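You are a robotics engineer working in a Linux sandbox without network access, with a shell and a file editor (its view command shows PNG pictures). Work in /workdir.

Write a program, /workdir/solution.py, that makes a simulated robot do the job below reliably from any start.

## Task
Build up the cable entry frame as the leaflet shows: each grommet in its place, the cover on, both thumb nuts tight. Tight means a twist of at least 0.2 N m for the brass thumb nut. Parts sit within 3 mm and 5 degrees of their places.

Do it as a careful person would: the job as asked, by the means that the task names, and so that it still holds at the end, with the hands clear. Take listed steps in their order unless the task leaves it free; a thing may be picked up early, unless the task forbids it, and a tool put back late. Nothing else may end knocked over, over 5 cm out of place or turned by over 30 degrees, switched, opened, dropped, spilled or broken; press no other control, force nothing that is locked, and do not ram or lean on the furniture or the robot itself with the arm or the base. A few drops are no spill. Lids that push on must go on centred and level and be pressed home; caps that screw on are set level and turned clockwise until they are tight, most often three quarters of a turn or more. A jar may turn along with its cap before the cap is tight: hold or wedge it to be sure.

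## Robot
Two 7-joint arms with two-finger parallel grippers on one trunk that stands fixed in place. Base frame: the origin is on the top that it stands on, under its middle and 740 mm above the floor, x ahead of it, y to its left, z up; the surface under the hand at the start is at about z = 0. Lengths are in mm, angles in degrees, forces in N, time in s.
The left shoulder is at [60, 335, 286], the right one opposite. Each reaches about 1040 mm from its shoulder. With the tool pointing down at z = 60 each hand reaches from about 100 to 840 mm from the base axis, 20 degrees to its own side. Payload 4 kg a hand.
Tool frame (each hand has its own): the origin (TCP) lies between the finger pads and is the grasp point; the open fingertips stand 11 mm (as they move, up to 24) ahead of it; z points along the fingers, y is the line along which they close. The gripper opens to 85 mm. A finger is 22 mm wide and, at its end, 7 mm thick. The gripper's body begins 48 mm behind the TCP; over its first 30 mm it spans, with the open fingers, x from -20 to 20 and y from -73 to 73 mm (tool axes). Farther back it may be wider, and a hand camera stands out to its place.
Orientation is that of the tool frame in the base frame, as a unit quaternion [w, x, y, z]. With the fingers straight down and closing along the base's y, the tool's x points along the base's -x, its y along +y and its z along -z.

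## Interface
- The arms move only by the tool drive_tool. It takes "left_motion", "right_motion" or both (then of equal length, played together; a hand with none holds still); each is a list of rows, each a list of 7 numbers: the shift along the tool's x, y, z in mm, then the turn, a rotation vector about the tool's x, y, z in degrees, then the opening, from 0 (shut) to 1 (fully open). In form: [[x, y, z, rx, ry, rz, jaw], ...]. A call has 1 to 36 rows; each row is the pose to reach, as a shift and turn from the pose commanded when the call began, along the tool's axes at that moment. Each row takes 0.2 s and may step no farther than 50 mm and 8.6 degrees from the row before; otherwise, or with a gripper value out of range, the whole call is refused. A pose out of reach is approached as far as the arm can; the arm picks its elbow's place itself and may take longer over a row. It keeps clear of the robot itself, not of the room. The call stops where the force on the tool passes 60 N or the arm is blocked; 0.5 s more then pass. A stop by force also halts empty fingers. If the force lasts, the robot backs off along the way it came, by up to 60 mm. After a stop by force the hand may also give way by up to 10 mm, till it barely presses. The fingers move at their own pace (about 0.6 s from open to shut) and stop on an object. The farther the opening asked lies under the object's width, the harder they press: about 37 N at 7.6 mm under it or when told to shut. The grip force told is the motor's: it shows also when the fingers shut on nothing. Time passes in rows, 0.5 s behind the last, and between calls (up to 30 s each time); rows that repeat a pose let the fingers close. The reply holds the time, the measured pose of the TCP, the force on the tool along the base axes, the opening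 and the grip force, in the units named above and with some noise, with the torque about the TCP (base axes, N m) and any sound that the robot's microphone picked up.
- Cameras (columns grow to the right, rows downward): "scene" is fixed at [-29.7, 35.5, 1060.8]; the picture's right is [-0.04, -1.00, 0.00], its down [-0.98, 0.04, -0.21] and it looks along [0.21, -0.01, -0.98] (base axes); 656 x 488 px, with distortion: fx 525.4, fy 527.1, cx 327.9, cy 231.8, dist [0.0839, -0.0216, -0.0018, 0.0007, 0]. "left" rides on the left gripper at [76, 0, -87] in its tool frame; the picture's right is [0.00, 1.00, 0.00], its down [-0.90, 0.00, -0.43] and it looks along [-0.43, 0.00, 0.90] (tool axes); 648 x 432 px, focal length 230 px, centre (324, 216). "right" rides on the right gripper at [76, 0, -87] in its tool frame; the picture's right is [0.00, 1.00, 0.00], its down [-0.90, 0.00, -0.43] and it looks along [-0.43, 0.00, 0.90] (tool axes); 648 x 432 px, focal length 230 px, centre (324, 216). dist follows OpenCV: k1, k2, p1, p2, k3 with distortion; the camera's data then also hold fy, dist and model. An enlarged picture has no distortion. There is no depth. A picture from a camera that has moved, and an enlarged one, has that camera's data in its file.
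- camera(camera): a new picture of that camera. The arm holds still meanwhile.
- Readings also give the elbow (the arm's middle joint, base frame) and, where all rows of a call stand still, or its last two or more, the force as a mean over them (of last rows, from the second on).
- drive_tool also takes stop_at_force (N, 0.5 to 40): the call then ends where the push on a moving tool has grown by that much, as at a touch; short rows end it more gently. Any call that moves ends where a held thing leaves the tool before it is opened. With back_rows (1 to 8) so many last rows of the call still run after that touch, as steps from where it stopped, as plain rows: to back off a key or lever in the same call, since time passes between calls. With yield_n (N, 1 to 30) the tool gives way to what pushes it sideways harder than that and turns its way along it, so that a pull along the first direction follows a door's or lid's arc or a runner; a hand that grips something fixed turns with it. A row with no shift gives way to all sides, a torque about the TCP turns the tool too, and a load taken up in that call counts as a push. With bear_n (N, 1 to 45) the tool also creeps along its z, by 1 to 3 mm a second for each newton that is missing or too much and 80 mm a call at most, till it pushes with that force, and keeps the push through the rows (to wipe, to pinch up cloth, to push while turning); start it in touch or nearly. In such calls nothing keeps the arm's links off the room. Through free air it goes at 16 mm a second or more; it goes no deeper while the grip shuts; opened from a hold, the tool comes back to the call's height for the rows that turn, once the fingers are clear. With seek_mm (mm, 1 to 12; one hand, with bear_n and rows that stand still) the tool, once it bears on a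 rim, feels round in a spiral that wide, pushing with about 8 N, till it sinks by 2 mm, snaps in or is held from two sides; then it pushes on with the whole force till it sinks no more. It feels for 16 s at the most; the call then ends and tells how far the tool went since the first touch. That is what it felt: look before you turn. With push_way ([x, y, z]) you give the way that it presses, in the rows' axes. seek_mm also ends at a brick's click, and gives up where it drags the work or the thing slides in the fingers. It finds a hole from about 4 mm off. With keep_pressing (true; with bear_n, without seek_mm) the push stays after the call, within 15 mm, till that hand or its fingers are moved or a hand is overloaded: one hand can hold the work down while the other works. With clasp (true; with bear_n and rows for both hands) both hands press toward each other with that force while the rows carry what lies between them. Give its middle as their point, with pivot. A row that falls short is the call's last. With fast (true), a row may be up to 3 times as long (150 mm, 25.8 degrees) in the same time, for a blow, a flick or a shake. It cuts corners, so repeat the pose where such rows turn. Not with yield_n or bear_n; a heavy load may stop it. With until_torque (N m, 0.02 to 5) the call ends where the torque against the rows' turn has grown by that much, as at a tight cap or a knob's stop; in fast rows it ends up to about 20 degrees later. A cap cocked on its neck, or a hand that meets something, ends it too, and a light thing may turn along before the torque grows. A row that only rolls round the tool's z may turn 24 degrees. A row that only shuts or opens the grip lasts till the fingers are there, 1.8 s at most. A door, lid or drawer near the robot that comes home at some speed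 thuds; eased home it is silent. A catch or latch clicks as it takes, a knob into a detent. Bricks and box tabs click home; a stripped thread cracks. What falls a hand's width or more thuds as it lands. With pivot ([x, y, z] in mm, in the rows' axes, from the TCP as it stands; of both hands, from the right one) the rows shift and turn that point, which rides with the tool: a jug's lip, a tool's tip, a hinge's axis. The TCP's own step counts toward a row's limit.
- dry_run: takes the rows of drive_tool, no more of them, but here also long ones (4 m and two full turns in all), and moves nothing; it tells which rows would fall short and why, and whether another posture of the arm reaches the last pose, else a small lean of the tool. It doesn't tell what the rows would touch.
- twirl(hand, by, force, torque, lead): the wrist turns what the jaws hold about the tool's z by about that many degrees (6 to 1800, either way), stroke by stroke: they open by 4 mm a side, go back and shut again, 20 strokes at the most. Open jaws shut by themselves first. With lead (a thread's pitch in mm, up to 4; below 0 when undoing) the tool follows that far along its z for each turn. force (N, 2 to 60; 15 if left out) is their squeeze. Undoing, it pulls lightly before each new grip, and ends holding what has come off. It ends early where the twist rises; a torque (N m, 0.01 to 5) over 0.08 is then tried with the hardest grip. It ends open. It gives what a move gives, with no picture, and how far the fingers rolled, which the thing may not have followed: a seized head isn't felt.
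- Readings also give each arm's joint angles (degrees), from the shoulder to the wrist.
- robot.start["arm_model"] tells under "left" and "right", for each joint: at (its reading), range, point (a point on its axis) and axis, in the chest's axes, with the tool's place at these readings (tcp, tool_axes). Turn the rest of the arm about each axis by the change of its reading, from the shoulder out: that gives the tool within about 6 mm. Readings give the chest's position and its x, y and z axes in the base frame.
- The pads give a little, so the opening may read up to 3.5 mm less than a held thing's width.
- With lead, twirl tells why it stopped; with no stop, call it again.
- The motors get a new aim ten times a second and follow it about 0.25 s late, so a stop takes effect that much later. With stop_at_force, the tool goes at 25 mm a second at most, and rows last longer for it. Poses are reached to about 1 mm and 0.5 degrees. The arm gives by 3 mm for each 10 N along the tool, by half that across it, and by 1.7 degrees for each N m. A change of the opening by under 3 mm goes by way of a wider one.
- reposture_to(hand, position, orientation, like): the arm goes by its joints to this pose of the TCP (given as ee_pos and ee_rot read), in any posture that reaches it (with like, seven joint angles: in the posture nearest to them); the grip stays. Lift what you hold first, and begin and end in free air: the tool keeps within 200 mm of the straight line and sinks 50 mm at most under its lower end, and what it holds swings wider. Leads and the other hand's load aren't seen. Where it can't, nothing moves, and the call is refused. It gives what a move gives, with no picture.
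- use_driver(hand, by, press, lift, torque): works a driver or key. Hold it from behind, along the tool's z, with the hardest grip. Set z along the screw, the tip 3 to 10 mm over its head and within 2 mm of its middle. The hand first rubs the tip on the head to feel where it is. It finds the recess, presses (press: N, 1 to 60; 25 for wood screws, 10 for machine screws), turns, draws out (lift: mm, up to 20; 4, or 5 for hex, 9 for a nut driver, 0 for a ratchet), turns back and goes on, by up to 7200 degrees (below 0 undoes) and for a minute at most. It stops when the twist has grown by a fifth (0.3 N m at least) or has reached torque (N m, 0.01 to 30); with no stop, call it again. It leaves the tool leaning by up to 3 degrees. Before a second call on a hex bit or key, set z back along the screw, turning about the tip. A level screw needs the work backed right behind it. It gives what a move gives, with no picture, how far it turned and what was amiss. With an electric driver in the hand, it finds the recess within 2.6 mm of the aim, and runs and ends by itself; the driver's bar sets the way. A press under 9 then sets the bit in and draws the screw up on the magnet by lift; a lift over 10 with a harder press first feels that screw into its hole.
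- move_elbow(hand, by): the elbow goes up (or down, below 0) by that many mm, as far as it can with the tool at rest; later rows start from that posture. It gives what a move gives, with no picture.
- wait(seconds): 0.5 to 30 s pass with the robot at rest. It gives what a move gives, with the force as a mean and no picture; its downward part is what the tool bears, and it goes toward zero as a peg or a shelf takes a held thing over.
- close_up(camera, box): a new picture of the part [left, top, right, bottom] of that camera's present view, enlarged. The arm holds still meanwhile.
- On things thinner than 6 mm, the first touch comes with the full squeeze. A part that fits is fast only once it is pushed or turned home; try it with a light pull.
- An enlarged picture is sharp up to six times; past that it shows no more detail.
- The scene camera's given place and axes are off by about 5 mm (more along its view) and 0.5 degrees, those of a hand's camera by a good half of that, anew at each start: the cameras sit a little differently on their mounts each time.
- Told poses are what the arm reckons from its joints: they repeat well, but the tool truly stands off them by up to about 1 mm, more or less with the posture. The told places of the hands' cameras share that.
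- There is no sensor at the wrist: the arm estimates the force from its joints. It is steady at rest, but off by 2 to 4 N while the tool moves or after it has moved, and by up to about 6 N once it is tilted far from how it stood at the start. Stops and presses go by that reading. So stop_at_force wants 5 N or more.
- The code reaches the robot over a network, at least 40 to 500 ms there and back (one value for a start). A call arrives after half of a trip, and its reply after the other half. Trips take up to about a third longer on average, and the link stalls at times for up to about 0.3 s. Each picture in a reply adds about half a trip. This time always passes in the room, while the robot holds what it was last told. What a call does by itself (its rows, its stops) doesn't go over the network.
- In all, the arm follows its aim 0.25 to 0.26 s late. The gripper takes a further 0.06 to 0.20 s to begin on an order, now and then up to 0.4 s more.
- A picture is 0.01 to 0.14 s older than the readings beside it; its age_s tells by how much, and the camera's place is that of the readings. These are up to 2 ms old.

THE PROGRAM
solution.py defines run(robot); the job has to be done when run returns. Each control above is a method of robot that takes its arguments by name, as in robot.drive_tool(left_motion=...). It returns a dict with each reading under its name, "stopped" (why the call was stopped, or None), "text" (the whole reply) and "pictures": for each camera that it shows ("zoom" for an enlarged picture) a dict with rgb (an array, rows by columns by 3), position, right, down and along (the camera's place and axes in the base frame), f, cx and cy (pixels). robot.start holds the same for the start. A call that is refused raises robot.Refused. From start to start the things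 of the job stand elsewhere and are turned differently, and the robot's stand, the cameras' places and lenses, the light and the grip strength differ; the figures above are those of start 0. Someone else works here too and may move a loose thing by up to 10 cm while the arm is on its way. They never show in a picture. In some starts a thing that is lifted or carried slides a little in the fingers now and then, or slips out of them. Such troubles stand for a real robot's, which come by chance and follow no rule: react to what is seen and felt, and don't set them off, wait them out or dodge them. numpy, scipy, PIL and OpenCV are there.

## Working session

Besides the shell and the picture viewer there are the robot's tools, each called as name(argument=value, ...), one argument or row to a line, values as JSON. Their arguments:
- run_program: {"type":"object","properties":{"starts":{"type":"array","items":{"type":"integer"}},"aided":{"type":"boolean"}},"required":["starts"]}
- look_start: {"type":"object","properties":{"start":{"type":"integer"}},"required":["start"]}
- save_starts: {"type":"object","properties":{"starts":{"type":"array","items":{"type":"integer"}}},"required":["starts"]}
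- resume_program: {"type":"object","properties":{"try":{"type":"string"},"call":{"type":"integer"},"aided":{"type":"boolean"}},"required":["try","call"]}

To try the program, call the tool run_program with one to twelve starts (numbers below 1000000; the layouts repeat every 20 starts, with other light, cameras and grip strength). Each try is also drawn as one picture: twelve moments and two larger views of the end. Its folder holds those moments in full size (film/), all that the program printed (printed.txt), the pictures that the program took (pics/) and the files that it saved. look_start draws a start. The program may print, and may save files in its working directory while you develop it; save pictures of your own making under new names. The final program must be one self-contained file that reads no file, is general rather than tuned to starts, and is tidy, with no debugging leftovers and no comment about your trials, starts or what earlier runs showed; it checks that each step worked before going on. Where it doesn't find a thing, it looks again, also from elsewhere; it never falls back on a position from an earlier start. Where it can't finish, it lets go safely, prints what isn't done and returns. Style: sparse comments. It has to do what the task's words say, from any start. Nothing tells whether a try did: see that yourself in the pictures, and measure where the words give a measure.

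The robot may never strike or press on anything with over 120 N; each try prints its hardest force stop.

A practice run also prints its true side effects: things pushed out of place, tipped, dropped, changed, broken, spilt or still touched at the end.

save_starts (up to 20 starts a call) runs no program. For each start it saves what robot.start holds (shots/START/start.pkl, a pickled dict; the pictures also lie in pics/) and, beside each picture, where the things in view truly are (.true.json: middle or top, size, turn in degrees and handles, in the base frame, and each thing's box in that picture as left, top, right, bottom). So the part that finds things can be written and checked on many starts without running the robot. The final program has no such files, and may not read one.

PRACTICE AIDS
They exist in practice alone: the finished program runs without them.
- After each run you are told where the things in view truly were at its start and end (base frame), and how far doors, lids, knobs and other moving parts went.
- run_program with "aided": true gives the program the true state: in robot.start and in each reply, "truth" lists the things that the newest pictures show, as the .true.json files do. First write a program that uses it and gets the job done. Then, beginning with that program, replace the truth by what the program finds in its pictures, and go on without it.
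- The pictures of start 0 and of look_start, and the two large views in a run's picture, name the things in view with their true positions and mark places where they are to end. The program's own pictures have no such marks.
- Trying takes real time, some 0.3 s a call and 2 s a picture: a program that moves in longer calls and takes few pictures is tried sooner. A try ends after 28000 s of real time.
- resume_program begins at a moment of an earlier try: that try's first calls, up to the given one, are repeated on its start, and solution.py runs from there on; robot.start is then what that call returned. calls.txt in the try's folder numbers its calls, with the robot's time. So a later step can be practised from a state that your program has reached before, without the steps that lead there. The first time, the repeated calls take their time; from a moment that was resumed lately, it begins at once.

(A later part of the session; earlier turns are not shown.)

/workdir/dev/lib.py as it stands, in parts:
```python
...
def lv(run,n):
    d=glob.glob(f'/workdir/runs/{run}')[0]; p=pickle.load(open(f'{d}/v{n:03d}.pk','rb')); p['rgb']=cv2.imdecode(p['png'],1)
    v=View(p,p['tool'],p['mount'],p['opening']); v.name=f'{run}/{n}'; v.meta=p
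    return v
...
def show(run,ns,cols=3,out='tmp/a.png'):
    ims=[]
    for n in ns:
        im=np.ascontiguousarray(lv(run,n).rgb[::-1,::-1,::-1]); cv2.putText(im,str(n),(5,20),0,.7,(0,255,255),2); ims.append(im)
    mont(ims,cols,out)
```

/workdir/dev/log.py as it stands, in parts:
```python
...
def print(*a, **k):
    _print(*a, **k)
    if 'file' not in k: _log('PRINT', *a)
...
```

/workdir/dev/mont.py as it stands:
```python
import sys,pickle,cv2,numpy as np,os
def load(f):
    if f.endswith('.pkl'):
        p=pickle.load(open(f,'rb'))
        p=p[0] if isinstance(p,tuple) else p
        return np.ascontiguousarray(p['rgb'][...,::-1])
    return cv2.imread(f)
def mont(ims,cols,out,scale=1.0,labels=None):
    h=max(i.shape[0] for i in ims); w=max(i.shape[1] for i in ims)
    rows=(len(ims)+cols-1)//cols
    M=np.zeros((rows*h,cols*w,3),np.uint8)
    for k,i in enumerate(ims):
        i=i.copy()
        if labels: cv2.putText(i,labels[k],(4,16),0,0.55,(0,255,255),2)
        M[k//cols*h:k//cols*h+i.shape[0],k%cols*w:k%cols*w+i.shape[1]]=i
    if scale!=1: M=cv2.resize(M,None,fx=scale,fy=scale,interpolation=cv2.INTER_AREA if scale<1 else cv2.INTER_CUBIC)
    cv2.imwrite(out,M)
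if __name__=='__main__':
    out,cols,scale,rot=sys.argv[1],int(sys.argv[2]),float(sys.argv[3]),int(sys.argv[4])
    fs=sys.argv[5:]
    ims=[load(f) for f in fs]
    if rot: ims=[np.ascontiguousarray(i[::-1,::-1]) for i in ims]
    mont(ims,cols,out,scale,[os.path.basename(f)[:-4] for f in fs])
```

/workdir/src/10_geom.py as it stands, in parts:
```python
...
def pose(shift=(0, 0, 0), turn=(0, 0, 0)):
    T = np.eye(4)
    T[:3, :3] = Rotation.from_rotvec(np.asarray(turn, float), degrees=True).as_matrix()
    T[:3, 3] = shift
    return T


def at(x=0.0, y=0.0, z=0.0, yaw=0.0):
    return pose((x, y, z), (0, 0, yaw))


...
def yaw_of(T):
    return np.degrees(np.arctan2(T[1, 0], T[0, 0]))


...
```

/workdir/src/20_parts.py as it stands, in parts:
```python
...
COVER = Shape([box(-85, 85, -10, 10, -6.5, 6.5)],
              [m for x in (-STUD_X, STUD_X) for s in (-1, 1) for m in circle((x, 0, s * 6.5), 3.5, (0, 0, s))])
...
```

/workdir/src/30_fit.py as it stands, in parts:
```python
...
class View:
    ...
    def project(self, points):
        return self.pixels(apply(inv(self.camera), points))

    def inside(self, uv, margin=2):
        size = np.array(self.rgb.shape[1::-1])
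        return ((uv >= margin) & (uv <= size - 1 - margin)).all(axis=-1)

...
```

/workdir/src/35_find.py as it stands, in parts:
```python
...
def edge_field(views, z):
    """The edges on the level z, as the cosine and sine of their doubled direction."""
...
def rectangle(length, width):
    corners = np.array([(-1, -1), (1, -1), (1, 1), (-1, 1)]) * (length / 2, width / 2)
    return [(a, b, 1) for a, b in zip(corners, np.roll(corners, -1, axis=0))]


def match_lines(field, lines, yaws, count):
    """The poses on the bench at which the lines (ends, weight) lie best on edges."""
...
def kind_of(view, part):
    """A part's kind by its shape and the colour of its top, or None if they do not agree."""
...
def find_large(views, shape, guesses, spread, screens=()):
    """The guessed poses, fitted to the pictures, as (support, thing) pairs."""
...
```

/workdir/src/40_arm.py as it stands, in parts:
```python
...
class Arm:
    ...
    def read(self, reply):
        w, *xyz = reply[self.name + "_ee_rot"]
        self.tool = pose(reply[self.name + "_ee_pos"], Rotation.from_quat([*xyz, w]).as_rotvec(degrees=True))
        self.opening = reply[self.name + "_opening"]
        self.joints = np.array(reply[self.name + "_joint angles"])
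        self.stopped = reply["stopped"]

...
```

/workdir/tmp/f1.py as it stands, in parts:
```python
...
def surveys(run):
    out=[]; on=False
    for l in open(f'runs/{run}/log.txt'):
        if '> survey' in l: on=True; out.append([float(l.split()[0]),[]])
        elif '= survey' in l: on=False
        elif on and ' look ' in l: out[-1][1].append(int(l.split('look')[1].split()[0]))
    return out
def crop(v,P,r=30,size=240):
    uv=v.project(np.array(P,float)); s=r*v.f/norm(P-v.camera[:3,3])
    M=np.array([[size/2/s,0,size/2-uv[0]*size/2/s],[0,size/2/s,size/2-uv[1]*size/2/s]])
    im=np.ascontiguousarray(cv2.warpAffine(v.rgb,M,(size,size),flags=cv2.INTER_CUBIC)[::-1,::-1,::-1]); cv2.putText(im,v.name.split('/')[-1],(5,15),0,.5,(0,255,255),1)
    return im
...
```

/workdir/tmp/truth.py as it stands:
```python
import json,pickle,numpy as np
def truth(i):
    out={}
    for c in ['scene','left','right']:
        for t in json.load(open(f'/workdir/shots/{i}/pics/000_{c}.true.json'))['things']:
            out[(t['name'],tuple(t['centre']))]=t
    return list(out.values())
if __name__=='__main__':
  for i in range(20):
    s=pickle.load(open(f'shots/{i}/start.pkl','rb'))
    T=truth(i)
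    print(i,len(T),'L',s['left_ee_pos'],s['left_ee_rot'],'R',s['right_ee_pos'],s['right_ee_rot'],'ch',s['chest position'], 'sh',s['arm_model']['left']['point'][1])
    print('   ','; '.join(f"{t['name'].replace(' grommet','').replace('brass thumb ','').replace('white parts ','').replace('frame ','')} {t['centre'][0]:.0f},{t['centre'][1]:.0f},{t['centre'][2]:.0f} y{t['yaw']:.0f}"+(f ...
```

```bash
cd /workdir && cat dev/lib.py tmp/f1.py; W=200 tmp/L 019_start64 620 741 a | grep -e ' look [0-9]'; W=200 tmp/L 019_start64 620 775 s | grep -e '<cover'
```

```text
import glob,pickle,os,json
for _f in sorted(glob.glob('/workdir/src/*.py')):
    exec(compile(open(_f).read(),_f,'exec'))
np.set_printoptions(precision=2,suppress=True,linewidth=200)
import sys; sys.path.insert(0,'/workdir/dev')
from mont import mont
M0=np.eye(4); M0[:3,:3]=np.c_[[0,1,0],[-0.9028,0,-0.43],[-0.43,0,0.9028]]; M0[:3,:3]=Rotation.from_matrix(M0[:3,:3]).as_matrix(); M0[:3,3]=[76.3,0,-86.8]
def oldview(f,h,mount=None):
    p,s=pickle.load(open(f,'rb'))
    C=Rotation.from_matrix(np.c_[p['right'],p['down'],p['along']]).as_matrix()
    T=np.eye(4); T[:3,:3]=C@M0[:3,:3].T; T[:3,3]=s[h+'_ee_pos']
    v=View(p,T,M0 if mount is None else mount,s[h+'_opening']); v.name=os.path.basename(f)[:-4]
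    return v
def draw(view,items,scale=1,rot=True,col=(0,255,0)):
    im=np.ascontiguousarray(view.rgb[...,::-1])
    im=cv2.resize(im,None,fx=scale,fy=scale,interpolation=cv2.INTER_CUBIC)
    for shape,local,screens in items:
        i,uv,n,size,sc=outline(view,shape,local,screens)
        for u in uv: cv2.circle(im,tuple(np.round(((u+.5)*scale-.5)*16).astype(int).tolist()),14,col,-1,cv2.LINE_AA,4)
    return np.ascontiguousarray(im[::-1,::-1]) if rot else im
def fitdims(terms,x0,spread,reaches):
    """like fit but shapes may change with x"""
    x0=np.array(x0,float);x=x0.copy();spread=np.array(spread,float)
    for reach in reaches:
        found=[]
        for view,shape,local,screens in terms(x):
            i,uv,n,size,scale=outline(view,shape,local,screens)
            if len(i)==0: found.append((shape.index[i],shape.share[i],uv,n,size,size,size+1)); continue
            off,st=nearest_edges(view,uv,n,max(2,reach*np.median(scale)))
            found.append((shape.index[i],shape.share[i],uv+off[:,None]*n,n,size,np.clip((st-.012)/.03,0,1),scale))
        size,trust,scale=(np.concatenate([f[k] for f in found]) for k in(4,5,6))
        def misfit(y):
            o=[]
            for (view,shape,local,_),f in zip(terms(y),found):
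                e=shape.edges[f[0]];p=e[:,0]+(e[:,1]-e[:,0])*f[1][:,None]
                o.append(((view.pixels(apply(local,p))-f[2])*f[3]).sum(1))
            return np.concatenate(o)/scale
        err=misfit(x);J=np.stack([(misfit(x+.01*e)-err)/.01 for e in np.eye(len(x))],1)
        width=np.maximum(.35*reach,.6/scale);step=np.zeros(len(x))
        for _ in range(6):
            w=size*trust/(1+((err+J@step)/width)**2)**2/(3*width)**2
            H=J.T@(J*w[:,None])+np.diag(spread**-2)
            step=-np.linalg.solve(H,J.T@(w*err)+(x-x0)/spread**2)
        x=x+step
        sup=(size*np.minimum(1,3*trust)*(np.abs(err+J@step)<np.maximum(.3,1/scale))).sum()/size.sum()
    return x,sup,np.sqrt(np.diag(np.linalg.inv(H)))
def ldv(f,mount=None):
    p=pickle.load(open(f,'rb'))
    v=View(p,p['tool'],p['mount'] if mount is None else mount,p['opening']); v.name=os.path.basename(f)[:-4]
    return v
sys.path.insert(0,'/workdir/tmp')
from truth import truth
def rdir(i): return f'/workdir/runs/{"010" if i<10 else "011"}_start{i}'
POSES=('left_out','left_in','right_in','right_out')
def sviews(i,kinds=('0','1')): return [ldv(f'{rdir(i)}/{p}_{k}.pkl') for p in POSES for k in kinds]
def ortho(views,res=2.0,z=0,xr=(-100,760),yr=(-760,760)):
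    X,Y=np.meshgrid(np.arange(xr[1],xr[0],-res),np.arange(yr[1],yr[0],-res),indexing='ij')
    P=np.stack([X,Y,np.full_like(X,z)],-1)
    out=np.zeros(P.shape,np.uint8);best=np.full(X.shape,1e9)
    for v in views:
        uv=v.project(P);ok=v.inside(uv,0)
        d=norm(P-v.on_level(np.array([324,216.]),z))+(2000 if v.f<240 else 0)
        if v.f<240: ok&=uv[...,1]<255
        ok&=d<best
        out[ok]=sample(v.rgb,uv)[ok];best[ok]=d[ok]
    return np.ascontiguousarray(out[...,::-1])
def lv(run,n):
    d=glob.glob(f'/workdir/runs/{run}')[0]; p=pickle.load(open(f'{d}/v{n:03d}.pk','rb')); p['rgb']=cv2.imdecode(p['png'],1)
    v=View(p,p['tool'],p['mount'],p['opening']); v.name=f'{run}/{n}'; v.meta=p
    return v
SH={'nut':NUT,'cover':COVER}
def show(run,ns,cols=3,out='tmp/a.png'):
    ims=[]
    for n in ns:
        im=np.ascontiguousarray(lv(run,n).rgb[::-1,::-1,::-1]); cv2.putText(im,str(n),(5,20),0,.7,(0,255,255),2); ims.append(im)
    mont(ims,cols,out)
exec(open('dev/lib.py').read())
import re
def surveys(run):
    out=[]; on=False
    for l in open(f'runs/{run}/log.txt'):
        if '> survey' in l: on=True; out.append([float(l.split()[0]),[]])
        elif '= survey' in l: on=False
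        elif on and ' look ' in l: out[-1][1].append(int(l.split('look')[1].split()[0]))
    return out
def crop(v,P,r=30,size=240):
    uv=v.project(np.array(P,float)); s=r*v.f/norm(P-v.camera[:3,3])
    M=np.array([[size/2/s,0,size/2-uv[0]*size/2/s],[0,size/2/s,size/2-uv[1]*size/2/s]])
    im=np.ascontiguousarray(cv2.warpAffine(v.rgb,M,(size,size),flags=cv2.INTER_CUBIC)[::-1,::-1,::-1]); cv2.putText(im,v.name.split('/')[-1],(5,15),0,.5,(0,255,255),1)
    return im
if __name__=='__main__':
    run=sys.argv[1]; P=np.array(eval(sys.argv[2]),float); S=surveys(run); print(S)
    ims=[]
    for t,ns in S[int(sys.argv[3]):int(sys.argv[4])]:
        for n in ns:
            v=lv(run,n)
            if not v.inside(v.project(P),10): continue
            sp=[s for s in spots(v) if norm(s-P)<20]
            sup,p=recognise(v,GROMMET,sp[0] if sp else P,0,[])
            print(n,'spots',sp,'%.2f'%sup,p.place,p.pose[2,:3],kind_of(v,p)); ims.append(crop(v,P))
    mont(ims,5,'tmp/a.png')
 620.3 106 look 69 right f496
 620.3 106 look 70 right f496
 660.2 150 look 71 left f534
 683.1 158 look 72 left f502
 683.1 158 look 73 left f502
 687.3 158 look 74 left f502
 687.3 158 look 75 left f502
 692.0 158 look 76 right f496
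 692.0 158 look 77 right f496
 695.7 158 look 78 right f496
 695.7 158 look 79 right f496
 735.1 188 look 80 left f552
 740.9 191 look 81 left f546
 <cover [282.1 90.5 14.3] yaw88.1 z[0.0, 0.0, 1.0] s1.00>
 620.3 142 = choose (<cover [282.1 90.5 14.3] yaw88.1 z[0.0, 0.0, 1.0] s1.00>, <cover [ 0. 0. 85.] yaw0.0 z[0.0, 0.0, 1.0] s1.00>)
 660.2 150 = look_again <cover [282.1 90.5 14.3] yaw88.1 z[0.0, 0.0, 1.0] s1.00>
 <cover [265.2 90.3 9.7] yaw89.7 z[-0.01, 1.0, -0.06] s1.00>
 695.7 185 = choose (<cover [265.2 90.3 9.7] yaw89.7 z[-0.01, 1.0, -0.06] s1.00>, <cover [ 0. 0. 85.] yaw0.0 z[0.0, 0.0, 1.0] s1.00>)
 735.1 189 = look_again <cover [278.6 98.6 6.4] yaw89.8 z[0.01, -0.0, 1.0] s1.00>
 740.9 191 = look_again <cover [278.6 98.6 6.4] yaw89.8 z[0.01, -0.0, 1.0] s1.00>
 <cover [211.3 89.3 9.4] yaw90.5 z[0.02, 1.0, -0.03] s1.00>
 772.3 224 = choose (<cover [211.3 89.3 9.4] yaw90.5 z[0.02, 1.0, -0.03] s1.00>, <cover [ 0. 0. 85.] yaw0.0 z[0.0, 0.0, 1.0] s1.00>)
```

```bash
cd /workdir && cat src/20_parts.py src/30_fit.py
```

```text
# ---------------------------------------------------------------- what the things look like

PITCH, ROW, FLOOR, POST_TOP, STUD_X, STUD_TOP = 26.0, 23.0, 32.0, 78.5, 75.0, 98.8


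def frame_shape():
    """The frame in its fixture: x along it, the orange mark at -x on the -y face."""
    def rib(x0, x1, cut0, cut1):
        return loft((FLOOR, x0, x1, -4, 4), (POST_TOP - 3, x0, x1, -4, 4),
                    (POST_TOP, x0 + cut0, x1 - cut1, -2.2, 2.2))

    solids = [box(-85, 85, -10, 10, 20, FLOOR), rib(-65.5, -63, 0, 1.25), rib(63, 65.5, 1.25, 0)]
    solids += [rib(k * PITCH - 2, k * PITCH + 2, 1.25, 1.25) for k in (-1.5, -0.5, 0.5, 1.5)]
    fixture = [box(-114, 114, -34, 34, 0, 7), box(-85, 85, -9.9, 9.9, 7, 20)]
    for s in (-1, 1):
        solids.append(box(s * 65.5, s * 85, -10, 10, FLOOR, POST_TOP))
        solids.append(lathe(s * STUD_X, (POST_TOP, 2.9), (STUD_TOP - 1, 2.9), (STUD_TOP, 2.1), sides=16))
        fixture.append(box(s * 85.1, s * 100, -15, 15, 7, 31))
    return Shape(solids, plain=fixture)


def grommet_shape():
    def block(x, y0, y1, cut):
        return loft(*[(z, -x + 1.2 * k, x - 1.2 * k, y0 + cut * k, y1 - cut * k)
                      for z, k in ((-11.5, 1), (-10.3, 0), (10.3, 0), (11.5, 1))])

    return Shape([block(12.55, 4.4, 10, 1.2), block(12.55, -10, -4.4, 1.2), block(10.7, -7, 7, 0)], step=1.0)


FRAME = frame_shape()
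GROMMET = grommet_shape()
COVER = Shape([box(-85, 85, -10, 10, -6.5, 6.5)],
              [m for x in (-STUD_X, STUD_X) for s in (-1, 1) for m in circle((x, 0, s * 6.5), 3.5, (0, 0, s))])
NUT = Shape([lathe(0, (-2.5, 12.5), (7.5, 12.5), sides=36), lathe(0, (-7.5, 8.25), (-2.5, 8.25))],
            [m for s in (-1, 1) for m in circle((0, 0, s * 7.5), 3.25, (0, 0, s))], step=1.0)


TRAY = Shape([box(-85, 85, s * 67, s * 70, 0, 11) for s in (-1, 1)]
             + [box(s * 82, s * 85, -70, 70, 0, 11) for s in (-1, 1)], step=3.0, plain=[box(-82, 82, -67, 67, 0, 4)])
LEAFLET = Shape([loft((2, -210, 210, -95.5, 40), (265, -210, 210, 44.3, 48))], step=4.0,
                plain=[loft((0, -208, 208, 0, 96.5), (262, -208, 208, 44.3, 48))])
SHEET = pose((0, -96.5, 0), (62, 0, 0))
ARM_BASE = Shape([lathe(0, (0, 50), (340, 50), sides=12)], step=8.0)
TRUNK = Shape([lathe(0, (0, 68), (50, 68), sides=12), lathe(0, (50, 55), (400, 55), sides=12)], step=8.0)
WALL = Shape([box(0, 100, -900, 900, 0, 700)], step=50.0)

RESTS = {GROMMET: [(pose(), 180), (pose(turn=(90, 0, 0)), 180), (pose(turn=(0, 90, 0)), 180)],
         NUT: [(pose(), 0), (pose(turn=(180, 0, 0)), 0), (pose(turn=(90, 0, 0)), 360)],
         COVER: [(pose(), 180), (pose(turn=(90, 0, 0)), 180)]}
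STRAY_TURNS = {GROMMET: (range(-90, 90, 18), range(-45, 46, 15)), NUT: (range(0, 180, 45), range(-40, 41, 20)),
               COVER: (range(-21, 22, 3), range(-12, 13, 6))}

# Hues are log red less log green, and log green less log blue: of grey against the bench, of colours against grey.
NEUTRAL = np.array([0.105, 0.1])
TINTS = {"red": (0.9, 0.06), "green": (-0.62, 0.43), "blue": (-0.33, -0.46), "nut": (0.2, 0.82)}

# The drawing of the finished frame on the sheet, and the tones of its inks against the paper.
DRAWN_CELLS = np.array([(-68.6 + 20.1 * c, 60.8 + 18 * r - 2.55 * c, 0) for r in range(2) for c in range(5)])
DRAWN_MARK = (-86.0, 64.0, 0)
INKS = {"grey": (-0.76, -0.74, -0.72), "black": (-1.25, -1.23, -1.19), "blue": (-1.24, -1.06, -0.67),
        "red": (-0.57, -1.21, -1.2), "green": (-1.23, -0.82, -1.09), "mark": (-0.45, -0.91, -1.15)}


def tip_depth(opening):
    """How far the fingertips stand ahead of the TCP."""
    return np.sqrt(57.2 ** 2 - (opening / 2 - 5.45) ** 2) - 32.85


def pad_solids(opening):
    tip = tip_depth(opening)
    levels = [(tip - 37.35, 10.9)] + [(tip - 4.9 + 4.9 * np.sin(a), 6 + 4.9 * np.cos(a))
                                      for a in np.linspace(0, np.pi / 2, 5)]
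    return [loft(*[(z, -x, x, s * (opening / 2 + 0.1), s * (opening / 2 + 6.7)) for z, x in levels])
            for s in (-1, 1)]


def pads_shape(opening):
    tip, y = tip_depth(opening), opening / 2 + 1.6
    seams = [((10.9, s * y, tip - 37.35), (10.9, s * y, tip - 4.9), (1, 0, 0)) for s in (-1, 1)]
    backs = [box(-7.5, 7.5, s * (y + 5.2), s * (y + 12), tip - 45, tip - 7) for s in (-1, 1)]
    return Shape(pad_solids(opening), seams, step=1.0, plain=backs)


@lru_cache(None)
def hand_shape(opening):
    tip, y = tip_depth(opening), opening / 2
    solids = pad_solids(opening)
    for s in (-1, 1):
        solids.append(box(-8, 8, s * (y + 6), s * (y + 14), tip - 40, tip - 7))
        solids.append(loft((tip - 37.5, -13, 13, s * (y + 1), s * (y + 16)),
                           (tip - 49, -17, 17, s * (y + 0.5), s * (y + 35)), (-90, -20, 20, s * 5, s * 72)))
    solids += [box(-20, 20, -25, 25, -90, -50), lathe(0, (-200, 39), (-85, 39), sides=12),
               lathe(0, (-360, 52), (-200, 48), sides=12), box(-56, -30, -22, 22, -126, -82),
               box(38, 82, -50, 50, -185, -140)]
    return Shape(solids, step=6.0)


LENS = Shape([box(38, 100, -20, 20, -130, -82)], step=6.0)


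# ---------------------------------------------------------------- fitting shapes to pictures

class View:
    """A picture from a hand's camera, with the tool's pose and opening at that time."""

    def __init__(self, picture, tool, mount, opening):
        self.rgb = picture["rgb"]
        self.f = picture["f"]
        self.centre = np.array([picture["cx"], picture["cy"]]) - 0.5
        self.tool, self.mount, self.opening = tool, mount, opening
        self.tone = cv2.GaussianBlur(np.log(self.rgb.astype(np.float32) + 25), (0, 0), 0.8)

    @property
    def camera(self):
        return self.tool @ self.mount

    def pixels(self, local):
        return self.centre + self.f * local[..., :2] / np.maximum(local[..., 2:], 1.0)

    def project(self, points):
        return self.pixels(apply(inv(self.camera), points))

    def inside(self, uv, margin=2):
        size = np.array(self.rgb.shape[1::-1])
        return ((uv >= margin) & (uv <= size - 1 - margin)).all(axis=-1)

    def on_level(self, uv, z):
        uv = np.asarray(uv, float)
        ray = np.concatenate([(uv - self.centre) / self.f, np.ones(uv.shape[:-1] + (1,))], axis=-1)
        ray, eye = ray @ self.camera[:3, :3].T, self.camera[:3, 3]
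        return eye + ray * ((z - eye[2]) / np.minimum(ray[..., 2], -1e-6))[..., None]

    def free(self, points, screens=()):
        """Which of these points are in the picture and hidden by none of the screens."""
        ok = self.inside(self.project(points))
        for thing in screens:
            ok[ok] = ~thing.hides(self.camera[:3, 3], points[ok])
        return ok

    def screens(self, things, points, margin=12.0):
        """Those of the things, and the hand, that may hide something near the points."""
        uv = self.project(points)
        edge = margin * self.f / norm(points - self.camera[:3, 3]).min()
        boxes = [(t, self.project(t.corners)) for t in [*things, self.hand()]]
        return [t for t, box in boxes
                if (box.max(axis=0) > uv.min(axis=0) - edge).all() and (box.min(axis=0) < uv.max(axis=0) + edge).all()]

    def hand(self):
        return Thing(hand_shape(round(self.opening * 2) / 2), self.tool)


def sample(image, uv):
    flat = np.asarray(uv, np.float32).reshape(-1, 2)
    rows = np.concatenate([flat, np.zeros((-len(flat) % 512, 2), np.float32)]).reshape(-1, 512, 2)
    got = cv2.remap(image, rows, None, cv2.INTER_LINEAR, borderMode=cv2.BORDER_REPLICATE)
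    return got.reshape((-1,) + image.shape[2:])[:len(flat)].reshape(np.shape(uv)[:-1] + image.shape[2:])


def outline(view, shape, local, screens):
    """The edge points of a shape, posed in the camera's frame, that the picture shows."""
    i = shape.seen_from(inv(local)[:3, 3])
    i = i[view.free(apply(view.camera @ local, shape.points[i]), screens)]
    p = apply(local, shape.points[i])
    uv = view.pixels(p)
    along = view.pixels(p + 0.1 * shape.tangents[i] @ local[:3, :3].T) - uv
    size = norm(along) / 0.1 * p[:, 2] / view.f
    keep = size > 0.2
    along = unit(along[keep])
    return i[keep], uv[keep], along[:, ::-1] * [-1, 1], np.minimum(size[keep], 1), view.f / p[keep, 2]


def nearest_edges(view, uv, normals, reach):
    """Offset (px) and strength of the picture's edge that best continues each model edge."""
    steps = np.arange(-np.ceil(reach) - 2, np.ceil(reach) + 3)
    line = uv[:, None] + steps[:, None] * normals[:, None]
    along = (normals[:, ::-1] * [1, -1])[:, None]
    tone = np.mean([sample(view.tone, line + k * along) for k in (-3, -1.5, 0, 1.5, 3)], axis=0)
    slope = norm(tone[:, 2:] - tone[:, :-2]) / 2
    left, mid, right = slope[:, :-2], slope[:, 1:-1], slope[:, 2:]
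    merit = np.sqrt(mid) * (mid >= left) * (mid >= right) * np.exp(-1.5 * (steps[2:-2] / reach) ** 2)
    best = np.arange(len(uv)), merit.argmax(axis=1)
    bend = np.minimum(left[best] - 2 * mid[best] + right[best], -1e-9)
    offset = steps[2:-2][best[1]] + np.clip((left[best] - right[best]) / (2 * bend), -0.5, 0.5)
    return offset, mid[best] * (merit[best] > 0)


def fit(terms, spread, reaches=(3, 2, 1.2, 0.7, 0.5, 0.4)):
    """Finds the numbers x, each about 0 +- spread, that lay model edges on the pictures' edges.

    terms(x) lists (view, shape, its pose in the camera's frame, screens).
    Returns x and the share of the model's edges that the pictures bear out.
    """
    spread = np.asarray(spread, float)
    x, support = np.zeros(len(spread)), 0.0
    for reach in reaches:
        found = []
        for view, shape, local, screens in terms(x):
            i, uv, normals, size, scale = outline(view, shape, local, screens)
            if len(i) == 0:
                found.append((shape.points[i], uv, normals, size, size, size + 1))
                continue
            offset, strength = nearest_edges(view, uv, normals, max(2.0, reach * np.median(scale)))
            trust = np.clip((strength - 0.012) / 0.03, 0, 1)
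            found.append((shape.points[i], uv + offset[:, None] * normals, normals, size, trust, scale))
        size, trust, scale = (np.concatenate([f[k] for f in found]) for k in (3, 4, 5))
        if len(size) < 8:
            return x, 0.0

        def misfit(y):
            return np.concatenate([((view.pixels(apply(local, f[0])) - f[1]) * f[2]).sum(axis=1)
                                   for (view, _, local, _), f in zip(terms(y), found)]) / scale

        error = misfit(x)
        slopes = np.stack([(misfit(x + 0.01 * e) - error) / 0.01 for e in np.eye(len(x))], axis=1)
        width, step = np.maximum(0.35 * reach, 0.6 / scale), np.zeros(len(x))
        for _ in range(5):
            weight = size * trust / (1 + ((error + slopes @ step) / width) ** 2) ** 2 / (3 * width) ** 2
            step = -np.linalg.solve(slopes.T @ (slopes * weight[:, None]) + np.diag(spread ** -2),
                                    slopes.T @ (weight * error) + x / spread ** 2)
        x = x + step
        close = np.abs(error + slopes @ step) < np.maximum(0.3, 1.0 / scale)
        support = (size * np.minimum(1, 3 * trust) * close).sum() / size.sum()
    return x, support


@lru_cache(4)
def edge_maps(view, slack):
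    """For eight directions, how strong an edge lies within slack px of each pixel."""
    dx, dy = (cv2.Sobel(view.tone, cv2.CV_32F, *d, scale=0.125) for d in ((1, 0), (0, 1)))
    xx, yy, xy = (dx * dx).sum(axis=2), (dy * dy).sum(axis=2), (dx * dy).sum(axis=2)
    direction = np.arctan2(2 * xy, xx - yy) / 2
    size = np.sqrt(xx + yy)
    floor = 1.5 * np.median(size)
    strength = np.maximum(size - floor, 0) / (size + floor + 0.02)
    disc = cv2.getStructuringElement(cv2.MORPH_ELLIPSE, (2 * int(slack) + 1,) * 2)
    maps = [cv2.dilate((strength * np.cos(direction - k * np.pi / 8) ** 12).astype(np.float32), disc)
            for k in range(8)]
    return np.stack([cv2.GaussianBlur(m, (0, 0), max(0.5, slack / 2)) for m in maps])


def search(view, shape, poses, shifts, slack, screens=(), keep=3):
    """The best of the poses, each tried at all shifts; slack is in mm."""
    back = inv(view.camera)
    maps = edge_maps(view, round(2 * slack * view.f / max(40, (back @ poses[0])[2, 3])) / 2)
    limit = np.array(view.rgb.shape[1::-1]) - 1
    ranked = []
    for T in poses:
        i, _, normals, size, _ = outline(view, shape, back @ T, screens)
        if len(i) < 20:
            continue
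        few = slice(None, None, len(i) // 200 + 1)
        bins = np.round(np.arctan2(normals[few, 1], normals[few, 0]) * 8 / np.pi).astype(int) % 8
        uv = view.pixels(apply(back @ T, shape.points[i[few]]) + (shifts @ back[:3, :3].T)[:, None])
        uv = np.clip(np.round(uv), 0, limit).astype(int)
        score = maps[bins, uv[..., 1], uv[..., 0]] @ size[few] / size[few].sum()
        ranked.append((score.max(), pose(shifts[score.argmax()]) @ T))
    return [T for _, T in sorted(ranked, key=lambda r: -r[0])[:keep]]


def grid(x, y, z=0.0, step=1.0):
    axes = [np.arange(-int(r / step), int(r / step) + 1) * step for r in (x, y, z)]
    return np.stack(np.meshgrid(*axes), axis=-1).reshape(-1, 3).astype(float)


def refine(views, shape, T, spread, screens=(), reaches=(2, 1.2, 0.7, 0.5, 0.4), axes=np.eye(4)):
    """Fits a shape near pose T; spread is that of its shift and turn along the axes."""
    def moved(x):
        return pose(T[:3, 3] + axes[:3, :3] @ x[:3], axes[:3, :3] @ x[3:]) @ pose(-T[:3, 3]) @ T

    shown = [(v, inv(v.camera), v.screens(screens, apply(T, shape.corners))) for v in views]
    x, support = fit(lambda x: [(v, shape, back @ moved(x), near) for v, back, near in shown], spread, reaches)
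    return support, Thing(shape, moved(x))


def best_of(found):
    return max(found, key=lambda f: f[0], default=(0.0, None))


def find_mount(views):
    """Where the camera truly sits on the hand, from pictures of the finger pads."""
    view, pads = views[0], [pads_shape(v.opening) for v in views]
    found = []
    for depth in range(-9, 10, 3):
        start = view.tool @ pose(depth * view.mount[:3, 2])
        across = grid(9, 9, step=0.75) @ view.camera[:3, :3].T
        for T in search(view, pads[0], [start], across, 0.6):
            rough = inv(T) @ view.camera
            x, support = fit(lambda x: [(v, s, inv(rough @ pose(x[:3], x[3:])), ()) for v, s in zip(views, pads)],
                             (3, 3, 3, 0.3, 0.3, 0.3), (1.5, 1, 0.6, 0.4, 0.3, 0.3))
            found.append((support, rough @ pose(x[:3], x[3:])))
    return best_of(found)
```

```bash
cd /workdir && python - <<'E'
exec(open('dev/lib.py').read())
exec(open('tmp/f1.py').read().split("if __name__")[0])
print(surveys('019_start65'),surveys('019_start63'),surveys('019_start60')[:6])
show('019_start64',[71,80,81],3,'tmp/a.png')
E
```

```text
[[22.4, [4, 5, 6, 7, 8, 9, 10, 11]], [368.6, [39, 40, 41, 42, 43, 44, 45, 46]], [533.4, [56, 57, 58, 59, 60, 61, 62, 63]], [621.0, [66, 67, 68, 69, 70, 71, 72, 73]], [718.8, [76, 77, 78, 79, 80, 81, 82, 83]], [814.4, [86, 87, 88, 89, 90, 91, 92, 93]], [899.1, [96, 97, 98, 99, 100, 101, 102, 103]], [995.2, [106, 107, 108, 109, 110, 111, 112, 113]], [1090.3, [116, 117, 118, 119, 120, 121, 122, 123]], [1186.8, [126, 127, 128, 129, 130, 131, 132, 133]], [1278.5, [136, 137, 138, 139, 140, 141, 142, 143]], [1371.4, [146, 147, 148, 149, 150, 151, 152, 153]], [1462.4, [156, 157, 158, 159, 160, 161, 162, 163]], [1549.7, [166, 167, 168, 169, 170, 171, 172, 173]],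 [1644.8, [176, 177, 178, 179, 180, 181, 182, 183]], [1739.0, [186, 187, 188, 189, 190, 191, 192, 193]]] [[19.8, [4, 5, 6, 7, 8, 9, 10, 11]], [221.4, [27, 28, 29, 30, 31, 32, 33, 34]], [524.6, [59, 60, 61, 62, 63, 64, 65, 66]], [542.6, [67, 68, 69, 70, 71, 72, 73, 74]], [678.8, [77, 78, 79, 80, 81, 82, 83, 84]], [768.2, [87, 88, 89, 90, 91, 92, 93, 94]], [853.5, [97, 98, 99, 100, 101, 102, 103, 104]], [941.2, [107, 108, 109, 110, 111, 112, 113, 114]], [1052.7, [117, 118, 119, 120, 121, 122, 123, 124]], [1165.4, [127, 128, 129, 130, 131, 132, 133, 134]], [1279.7, [137, 138, 139, 140, 141, 142, 143, 144]], [1400.1, [147, 148, 149, 150, 151, 152, 153, 154]], [1517.4, [157, 158, 159, 160, 161, 162, 163, 164]], [1636.3, [167, 168, 169, 170, 171, 172, 173, 174]], [1751.8, [177, 178, 179, 180, 181, 182, 183, 184]], [1868.5, [187, 188, 189, 190, 191, 192, 193, 194]]] [[18.9, [4, 5, 6, 7, 8, 9, 10, 11]], [95.0, [15, 16, 17, 18, 19, 20, 21, 22]], [260.2, [36, 37, 38, 39, 40, 41, 42, 43]], [490.3, [61, 62, 63, 64, 65, 66, 67, 68]], [574.4, [71, 72, 73, 74, 75, 76, 77, 78]], [651.2, [81, 82, 83, 84, 85, 86, 87, 88]]]
```

View /workdir/tmp/a.png

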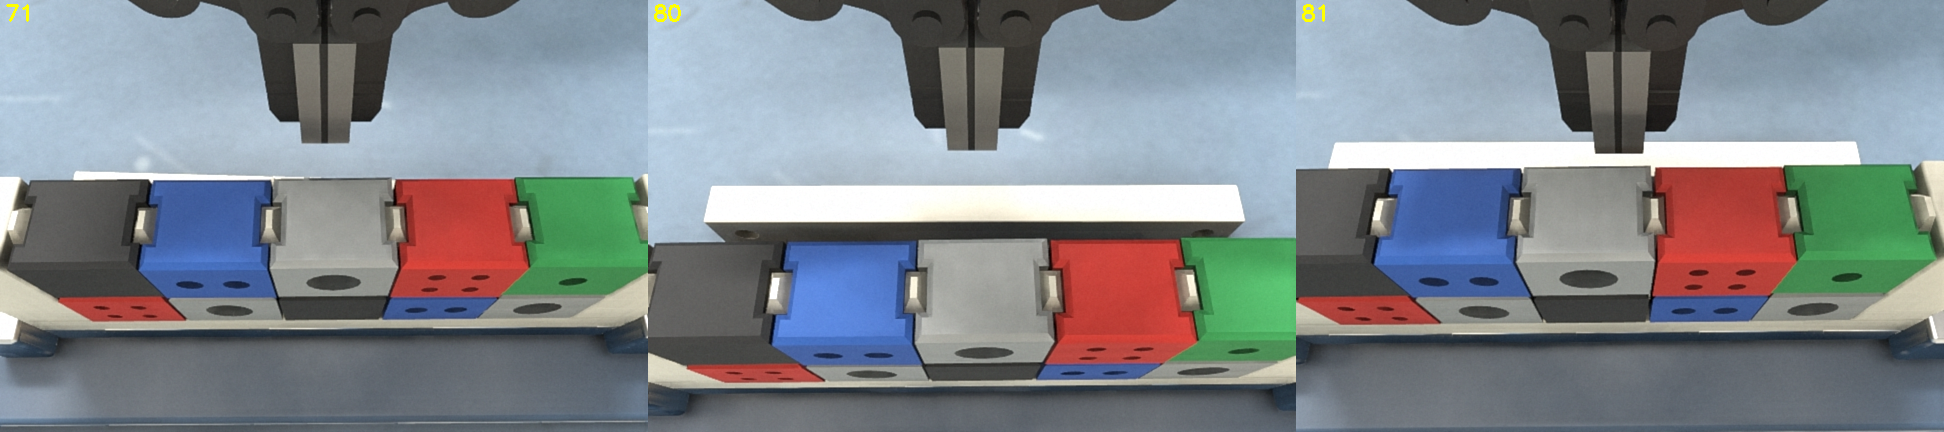

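```bash
cd /workdir && cat > tmp/g1.py <<'E'
exec(open('tmp/f1.py').read().split("if __name__")[0])
run='019_start65'
P=np.array([428,-1,10.])
ims=[]
for t,ns in surveys(run)[2:5]:
    views=[lv(run,n) for n in ns]; field=edge_field(views,9)
    G=match_lines(field, rectangle(170, 20), range(0, 180, 3), 12)
    print([(T[:2,3].round().tolist(),round(yaw_of(T))) for T in G])
    G=match_lines(field, rectangle(170, 13), range(0, 180, 3), 5)
    print([(T[:2,3].round().tolist(),round(yaw_of(T))) for T in G])
    T=at(*P,-102)@pose(turn=(90,0,0))
    for s,c in find_large(views,COVER,[T],(3,3,2,2,2,3)): print('true',s,c.place,[kind_of(v,c) for v in views])
    for v in views:
        if v.inside(v.project(P),10): ims.append(crop(v,P,110,320))
mont(ims,4,'tmp/a.png')
E
python tmp/g1.py
```

```text
[([334.0, -42.0], 90), ([334.0, -76.0], 90), ([426.0, 0.0], 78), ([588.0, -240.0], 96), ([248.0, 176.0], 90), ([366.0, -288.0], 90), ([504.0, 36.0], 96), ([366.0, 176.0], 90), ([560.0, -30.0], 87), ([584.0, -202.0], 96), ([246.0, -290.0], 90), ([626.0, 150.0], 9)]
[([430.0, 0.0], 78), ([602.0, 130.0], 9), ([658.0, 138.0], 9), ([598.0, -56.0], 87), ([526.0, 368.0], 96)]
true 0.6193929000298394 [426.57   0.45   9.06] [None, 'cover', None, None, None, None, None, 'cover']
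[([428.0, 2.0], 78), ([334.0, -30.0], 90), ([334.0, -86.0], 90), ([714.0, 180.0], 18), ([366.0, -288.0], 90), ([608.0, -282.0], 6), ([690.0, 172.0], 18), ([368.0, 176.0], 90), ([248.0, 174.0], 90), ([246.0, -290.0], 90), ([612.0, -302.0], 6), ([628.0, 174.0], 18)]
[([428.0, 0.0], 78), ([614.0, -286.0], 6), ([640.0, 160.0], 18), ([588.0, 144.0], 18), ([672.0, 170.0], 18)]
true 0.5689904141875295 [427.84   0.02  10.08] [None, 'cover', None, None, None, None, None, 'cover']
[([82.0, 618.0], 90), ([428.0, 0.0], 78), ([126.0, 618.0], 90), ([82.0, 574.0], 90), ([126.0, 600.0], 93), ([4.0, 618.0], 93), ([128.0, 572.0], 93), ([4.0, 596.0], 93), ([-48.0, 586.0], 90), ([426.0, -662.0], 0), ([414.0, -642.0], 0), ([394.0, -642.0], 0)]
[([432.0, 2.0], 78), ([606.0, 124.0], 6), ([586.0, 122.0], 6), ([626.0, 126.0], 6), ([650.0, 128.0], 6)]
true 0.7730142773391718 [426.76   0.43   9.  ] [None, None, None, None, None, None, None, None]
```

View /workdir/tmp/a.png

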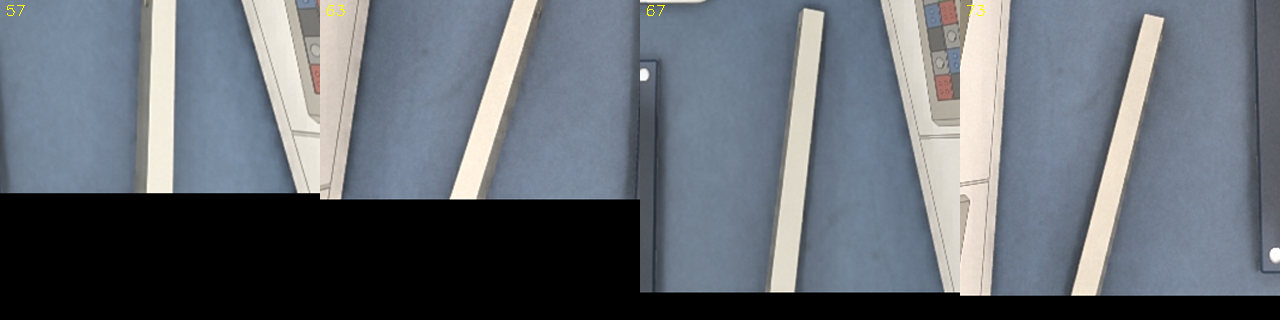

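```bash
cd /workdir && W=220 tmp/L 019_start63 519 1060 s | grep -v -e '<nut' -e '^ < ' | head -70
```

```text
 521.6 85 PRINT Looking again: injected slip
 521.6 85 > clear_hand ()
 521.6 85 > release (65.00)
 524.6 85 > survey ()
 532.8 85 > park (left)
 542.6 112 = survey < [310.5 -9.4 -0.3] yaw-90.0 z[-0.0, 0.0, 1.0] s1.00>
 <cover [246.5 -11. 7.4] yaw94.4 z[0.0, 0.09, 1.0] s1.00>
 <green [633.6 313.1 11.2] yaw3.0 z[0.01, 0.0, 1.0] s0.51>
 <green [552.9 302.6 11.6] yaw-6.1 z[0.01, 0.01, 1.0] s0.44>
 <green [535.2 335.8 11.3] yaw77.2 z[-0.0, 0.01, 1.0] s0.43>
 542.6 113 = choose (<cover [246.5 -11. 7.4] yaw94.4 z[0.0, 0.09, 1.0] s1.00>, <cover [ 0. 0. 85.] yaw0.0 z[0.0, 0.0, 1.0] s1.00>)
542.6 UNREACHED right row 7, 8, 9, 10 (row 7: joint 6 at its end (1 is at the shoulder); short by 8.0 mm and 2.0 degrees; another p
542.6 UNREACHED right row 10, 11, 12, 13 (row 10: joint 6 at its end (1 is at the shoulder); short by 7.0 mm and 3.0 degrees; anoth
542.6 UNREACHED right row 7, 8, 9, 10 (row 7: joint 6 at its end (1 is at the shoulder); short by 8.0 mm and 2.0 degrees; another p
542.6 UNREACHED right row 10, 11, 12, 13 (row 10: joint 6 at its end (1 is at the shoulder); short by 7.0 mm and 3.0 degrees; anoth
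542.6 UNREACHED right row 7, 8, 9, 10 (row 7: joint 6 at its end (1 is at the shoulder); short by 8.0 mm and 2.0 degrees; another p
542.6 UNREACHED right row 10, 11, 12, 13 (row 10: joint 6 at its end (1 is at the shoulder); short by 7.0 mm and 3.0 degrees; anoth
542.6 UNREACHED right row 7, 8, 9, 10 (row 7: joint 6 at its end (1 is at the shoulder); short by 8.0 mm and 2.0 degrees; another p
542.6 UNREACHED right row 10, 11, 12, 13 (row 10: joint 6 at its end (1 is at the shoulder); short by 7.0 mm and 3.0 degrees; anoth
542.6 UNREACHED right row 7, 8, 9, 10 (row 7: joint 6 at its end (1 is at the shoulder); short by 8.0 mm and 2.0 degrees; another p
542.6 UNREACHED right row 10, 11, 12, 13 (row 10: joint 6 at its end (1 is at the shoulder); short by 7.0 mm and 3.0 degrees; anoth
542.6 UNREACHED right row 7, 8, 9, 10 (row 7: joint 6 at its end (1 is at the shoulder); short by 8.0 mm and 2.0 degrees; another p
542.6 UNREACHED right row 10, 11, 12, 13 (row 10: joint 6 at its end (1 is at the shoulder); short by 7.0 mm and 3.0 degrees; anoth
542.6 UNREACHED right row 7, 8, 9, 10 (row 7: joint 6 at its end (1 is at the shoulder); short by 8.0 mm and 2.0 degrees; another p
542.6 UNREACHED right row 10, 11, 12, 13 (row 10: joint 6 at its end (1 is at the shoulder); short by 7.0 mm and 3.0 degrees; anoth
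542.6 UNREACHED right row 7, 8, 9, 10 (row 7: joint 6 at its end (1 is at the shoulder); short by 8.0 mm and 2.0 degrees; another p
542.6 UNREACHED right row 10, 11, 12, 13 (row 10: joint 6 at its end (1 is at the shoulder); short by 7.0 mm and 3.0 degrees; anoth
542.6 UNREACHED right row 7, 8, 9, 10 (row 7: joint 6 at its end (1 is at the shoulder); short by 8.0 mm and 2.0 degrees; another p
542.6 UNREACHED right row 10, 11, 12, 13 (row 10: joint 6 at its end (1 is at the shoulder); short by 7.0 mm and 3.0 degrees; anoth
542.6 UNREACHED right row 7, 8, 9, 10 (row 7: joint 6 at its end (1 is at the shoulder); short by 8.0 mm and 2.0 degrees; another p
542.6 UNREACHED right row 10, 11, 12, 13 (row 10: joint 6 at its end (1 is at the shoulder); short by 7.0 mm and 3.0 degrees; anoth
542.6 UNREACHED right row 7, 8, 9, 10 (row 7: joint 6 at its end (1 is at the shoulder); short by 8.0 mm and 2.0 degrees; another p
542.6 UNREACHED right row 10, 11, 12, 13 (row 10: joint 6 at its end (1 is at the shoulder); short by 7.0 mm and 3.0 degrees; anoth
542.6 UNREACHED right row 7, 8, 9, 10 (row 7: joint 6 at its end (1 is at the shoulder); short by 8.0 mm and 2.0 degrees; another p
542.6 UNREACHED right row 10, 11, 12, 13 (row 10: joint 6 at its end (1 is at the shoulder); short by 7.0 mm and 3.0 degrees; anoth
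 542.6 129 PRINT Looking again: no hand gets at the cover
 542.6 129 > clear_hand ()
 542.6 129 > survey ()
 607.0 129 > park (right)
 617.1 159 = survey < [310.5 -9.4 -0.3] yaw-90.0 z[-0.0, 0.0, 1.0] s1.00>
 <cover [246.3 -11.4 6.6] yaw94.3 z[-0.0, 0.09, 1.0] s1.00>
 <green [614.2 310.6 11.8] yaw5.1 z[0.0, 0.01, 1.0] s0.43>
 617.1 159 > search_frame ()
 652.6 160 = over_seat 0.21 h 22.76 <cover [310.3 -9.5 84.7] yaw-89.9 z[-0.0, 0.0, 1.0] s1.00>
 652.6 169 = find_strays (){'cover': 1}
 665.1 169 = over_seat 0.24 h 25.74 <cover [310.6 -9.6 84.9] yaw-89.9 z[-0.0, 0.0, 1.0] s1.00>
 665.1 179 = find_strays (){'cover': 1}
 665.1 179 PRINT Looking again: nothing is seen of: cover
 665.1 179 > clear_hand ()
 665.1 179 > release (65.00)
 678.8 179 > survey ()
 686.4 179 > park (left)
 696.9 211 = survey < [310.6 -9.4 -0.1] yaw-89.9 z[-0.0, 0.0, 1.0] s1.00>
 <cover [247.5 -10.8 8.3] yaw94.1 z[0.01, 0.02, 1.0] s1.00>
 696.9 211 > search_frame ()
 732.5 211 = over_seat 0.21 h 23.88 <cover [309.7 -9.6 84.9] yaw-89.9 z[-0.0, -0.0, 1.0] s1.00>
 732.5 222 = find_strays (){'cover': 1}
 732.5 222 > park (right)
 753.3 222 = over_seat 0.24 h 25.52 <cover [309.8 -9.7 84.9] yaw-89.9 z[-0.0, -0.0, 1.0] s1.00>
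 753.3 233 = find_strays (){'cover': 1}
 753.3 233 PRINT Looking again: nothing is seen of: cover
 753.3 233 > clear_hand ()
 753.3 233 > release (65.00)
 768.2 233 > survey ()
 776.0 233 > park (left)
 785.9 262 = survey < [309.7 -9.6 -0.1] yaw-89.9 z[-0.0, -0.0, 1.0] s1.00>
 <black [327.6 -58. 19.7] yaw-33.6 z[-1.0, -0.01, -0.01] s0.58>
 <black [332.6 58.7 10.1] yaw0.6 z[-0.0, 1.0, 0.0] s0.44>
 <green [523. 425.8 11.9] yaw80.8 z[0.05, 0.02, 1.0] s0.42>
 785.9 262 > search_frame ()
```

```bash
cd /workdir && W=200 tmp/L 019_start60 255 262 s | head -30;  W=200 tmp/L 019_start60 485 900 s | grep -v -e '<nut' -e '^ < ' -e '<cover' -e '> park' -e clear_hand -e release| head -50
```

```text
 257.4 76 PRINT Looking again: injected slip
 257.4 76 > clear_hand ()
 257.4 76 > release (65.00)
 260.2 76 > survey ()
 486.8 133 = over_seat 0.83 h 0.57 <black [309.5 38.6 66.6] yaw-90.1 z[-0.0, -0.0, 1.0] s1.00>
 486.8 133 PRINT Looking again: nothing is seen of: grey grommet
 490.3 133 > survey ()
 507.3 165 = survey < [309.4 90.7 0.2] yaw-90.1 z[-0.0, -0.0, 1.0] s1.00>
 <grey [ 263.9 -115.4 15.6] yaw1.0 z[0.01, -0.04, 1.0] s0.50>
 507.3 165 > search_frame ()
 542.6 166 = over_seat 0.22 h -0.93 <grey [309.8 89.7 66.4] yaw-90.0 z[-0.0, -0.0, 1.0] s1.00>
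 542.6 175 = find_strays (){'grey': 1}
 561.4 175 = over_seat 0.24 h -0.89 <grey [309.6 90.4 66.4] yaw-90.1 z[-0.0, -0.0, 1.0] s1.00>
 561.4 184 = find_strays (){'grey': 1}
 561.4 184 PRINT Looking again: nothing is seen of: grey grommet
 574.4 184 > survey ()
 591.7 210 = survey < [309.5 90.5 -0.1] yaw-90.1 z[-0.0, -0.0, 1.0] s1.00>
 <grey [ 261.2 -119.4 20.9] yaw-0.4 z[0.02, 1.0, -0.01] s0.55>
 <red [330.2 122.2 11.4] yaw79.3 z[-0.01, -0.0, 1.0] s0.47>
 <green [533.3 592.3 10.8] yaw4.0 z[0.0, 1.0, 0.02] s0.45>
 591.7 211 = choose (<grey [ 261.2 -119.4 20.9] yaw-0.4 z[0.02, 1.0, -0.01] s0.55>, <grey [ 0. 0. 66.5] yaw0.0 z[0.0, 0.0, 1.0] s1.00>)
 623.0 211 recognise (0.47, < [ 259.8 -128.8 15.8] yaw90.0 z[-0.0, -0.02, 1.0] s1.00>)
 623.0 212 recognise (0.56, < [ 262.1 -102.8 21.9] yaw1.0 z[-0.01, -0.02, 1.0] s1.00>)
 623.0 212 recognise (0.56, < [ 262.5 -102.1 22.4] yaw1.3 z[0.01, -0.02, 1.0] s1.00>)
 623.0 213 recognise (0.52, < [263.7 -93.3 29.4] yaw-0.6 z[-0.02, -0.03, 1.0] s1.00>)
 623.0 220 recognise (0.60, < [262.1 -98.8 24.8] yaw-0.1 z[-0.15, -0.17, 0.97] s1.00>)
 623.0 220 = look_again <grey [262.1 -98.8 24.8] yaw-0.1 z[-0.15, -0.17, 0.97] s1.00>
 638.7 220 recognise (0.41, < [ 264.9 -115.9 11.4] yaw90.5 z[-0.02, -0.03, 1.0] s1.00>)
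 638.7 221 recognise (0.41, < [ 274.6 -113.4 21.8] yaw0.1 z[-0.0, -0.01, 1.0] s1.00>)
 638.7 222 recognise (0.44, < [ 269.8 -115.2 18.6] yaw91.6 z[-0.03, -0.01, 1.0] s1.00>)
 638.7 222 recognise (0.43, < [ 274.8 -113.9 25.7] yaw90.9 z[-0.04, -0.03, 1.0] s1.00>)
 638.7 229 recognise (0.38, < [ 271.2 -113.2 24.7] yaw91.3 z[-0.04, 0.41, 0.91] s1.00>)
 638.7 229 PRINT Looking again: the grey grommet is not where it was seen
 651.2 229 > survey ()
 670.2 255 = survey < [309.5 90.5 -0.1] yaw-90.1 z[-0.0, -0.0, 1.0] s1.00>
 <grey [ 261.4 -119.3 21.1] yaw0.4 z[0.02, 1.0, -0.01] s0.52>
 <blue [326.8 62.4 18.5] yaw92.4 z[-0.0, 0.01, 1.0] s0.45>
 <grey [ 259. -258.4 15.7] yaw0.7 z[0.01, 0.01, 1.0] s0.43>
 <green [533.4 591.9 10.8] yaw2.7 z[0.01, 1.0, 0.03] s0.42>
 670.2 255 > search_frame ()
 701.8 256 = over_seat 0.19 h 14.00 <grey [309.5 90.1 66.3] yaw-90.1 z[-0.0, -0.0, 1.0] s1.00>
 701.8 276 = find_strays (){'grey': 1, 'cover': 1}
 725.2 276 = over_seat 0.27 h -0.82 <grey [309.5 90.3 66.2] yaw-90.1 z[-0.0, -0.0, 1.0] s1.00>
 725.2 297 = find_strays (){'grey': 1, 'cover': 1}
 725.2 297 PRINT Looking again: nothing is seen of: grey grommet
 749.6 297 > survey ()
 766.7 323 = survey < [309.4 90.4 -0.3] yaw-90.1 z[-0.0, -0.0, 1.0] s1.00>
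 <grey [ 262.3 -117.3 14.1] yaw90.6 z[-0.06, 1.0, -0.0] s0.46>
 766.7 323 > search_frame ()
 797.8 323 = over_seat 0.25 h 14.91 <grey [309.8 89.3 65.9] yaw-90.0 z[-0.0, -0.0, 1.0] s1.00>
 797.8 330 = find_strays (){'grey': 1}
 814.8 331 = over_seat 0.27 h -0.90 <grey [309.2 90.2 66.1] yaw-90.0 z[-0.0, -0.0, 1.0] s1.00>
 814.8 341 = find_strays (){'grey': 1}
 814.8 341 = choose (<grey [ 262.3 -117.3 14.1] yaw90.6 z[-0.06, 1.0, -0.0] s0.46>, <grey [ 0. 0. 66.5] yaw0.0 z[0.0, 0.0, 1.0] s1.00>)
```

```bash
cd /workdir && python tmp/f1.py 019_start60 59,45,12 2 7 | tail -n +2
```

```text
42 spots [array([72., 48., 12.]), array([52., 44., 12.])] 0.65 [57.93 45.95 12.03] [0.01 0.02 1.  ] grey
61 spots [array([72., 48., 12.]), array([52., 46., 12.]), array([56., 26., 12.])] 0.66 [57.75 46.58 12.08] [0.01 0.02 1.  ] grey
67 spots [array([72., 42., 12.]), array([54., 46., 12.]), array([58., 28., 12.])] 0.73 [58.75 44.6  12.42] [0.01 0.01 1.  ] grey
71 spots [array([70., 48., 12.]), array([52., 44., 12.])] 0.64 [58.1  46.11 12.05] [-0.01 -0.    1.  ] grey
87 spots [array([70., 46., 12.]), array([52., 42., 12.])] 0.57 [58.26 45.85 12.04] [ 0.   -0.01  1.  ] grey
91 spots [array([70., 48., 12.]), array([52., 44., 12.])] 0.66 [58.04 46.33 12.2 ] [0.02 0.   1.  ] grey
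```

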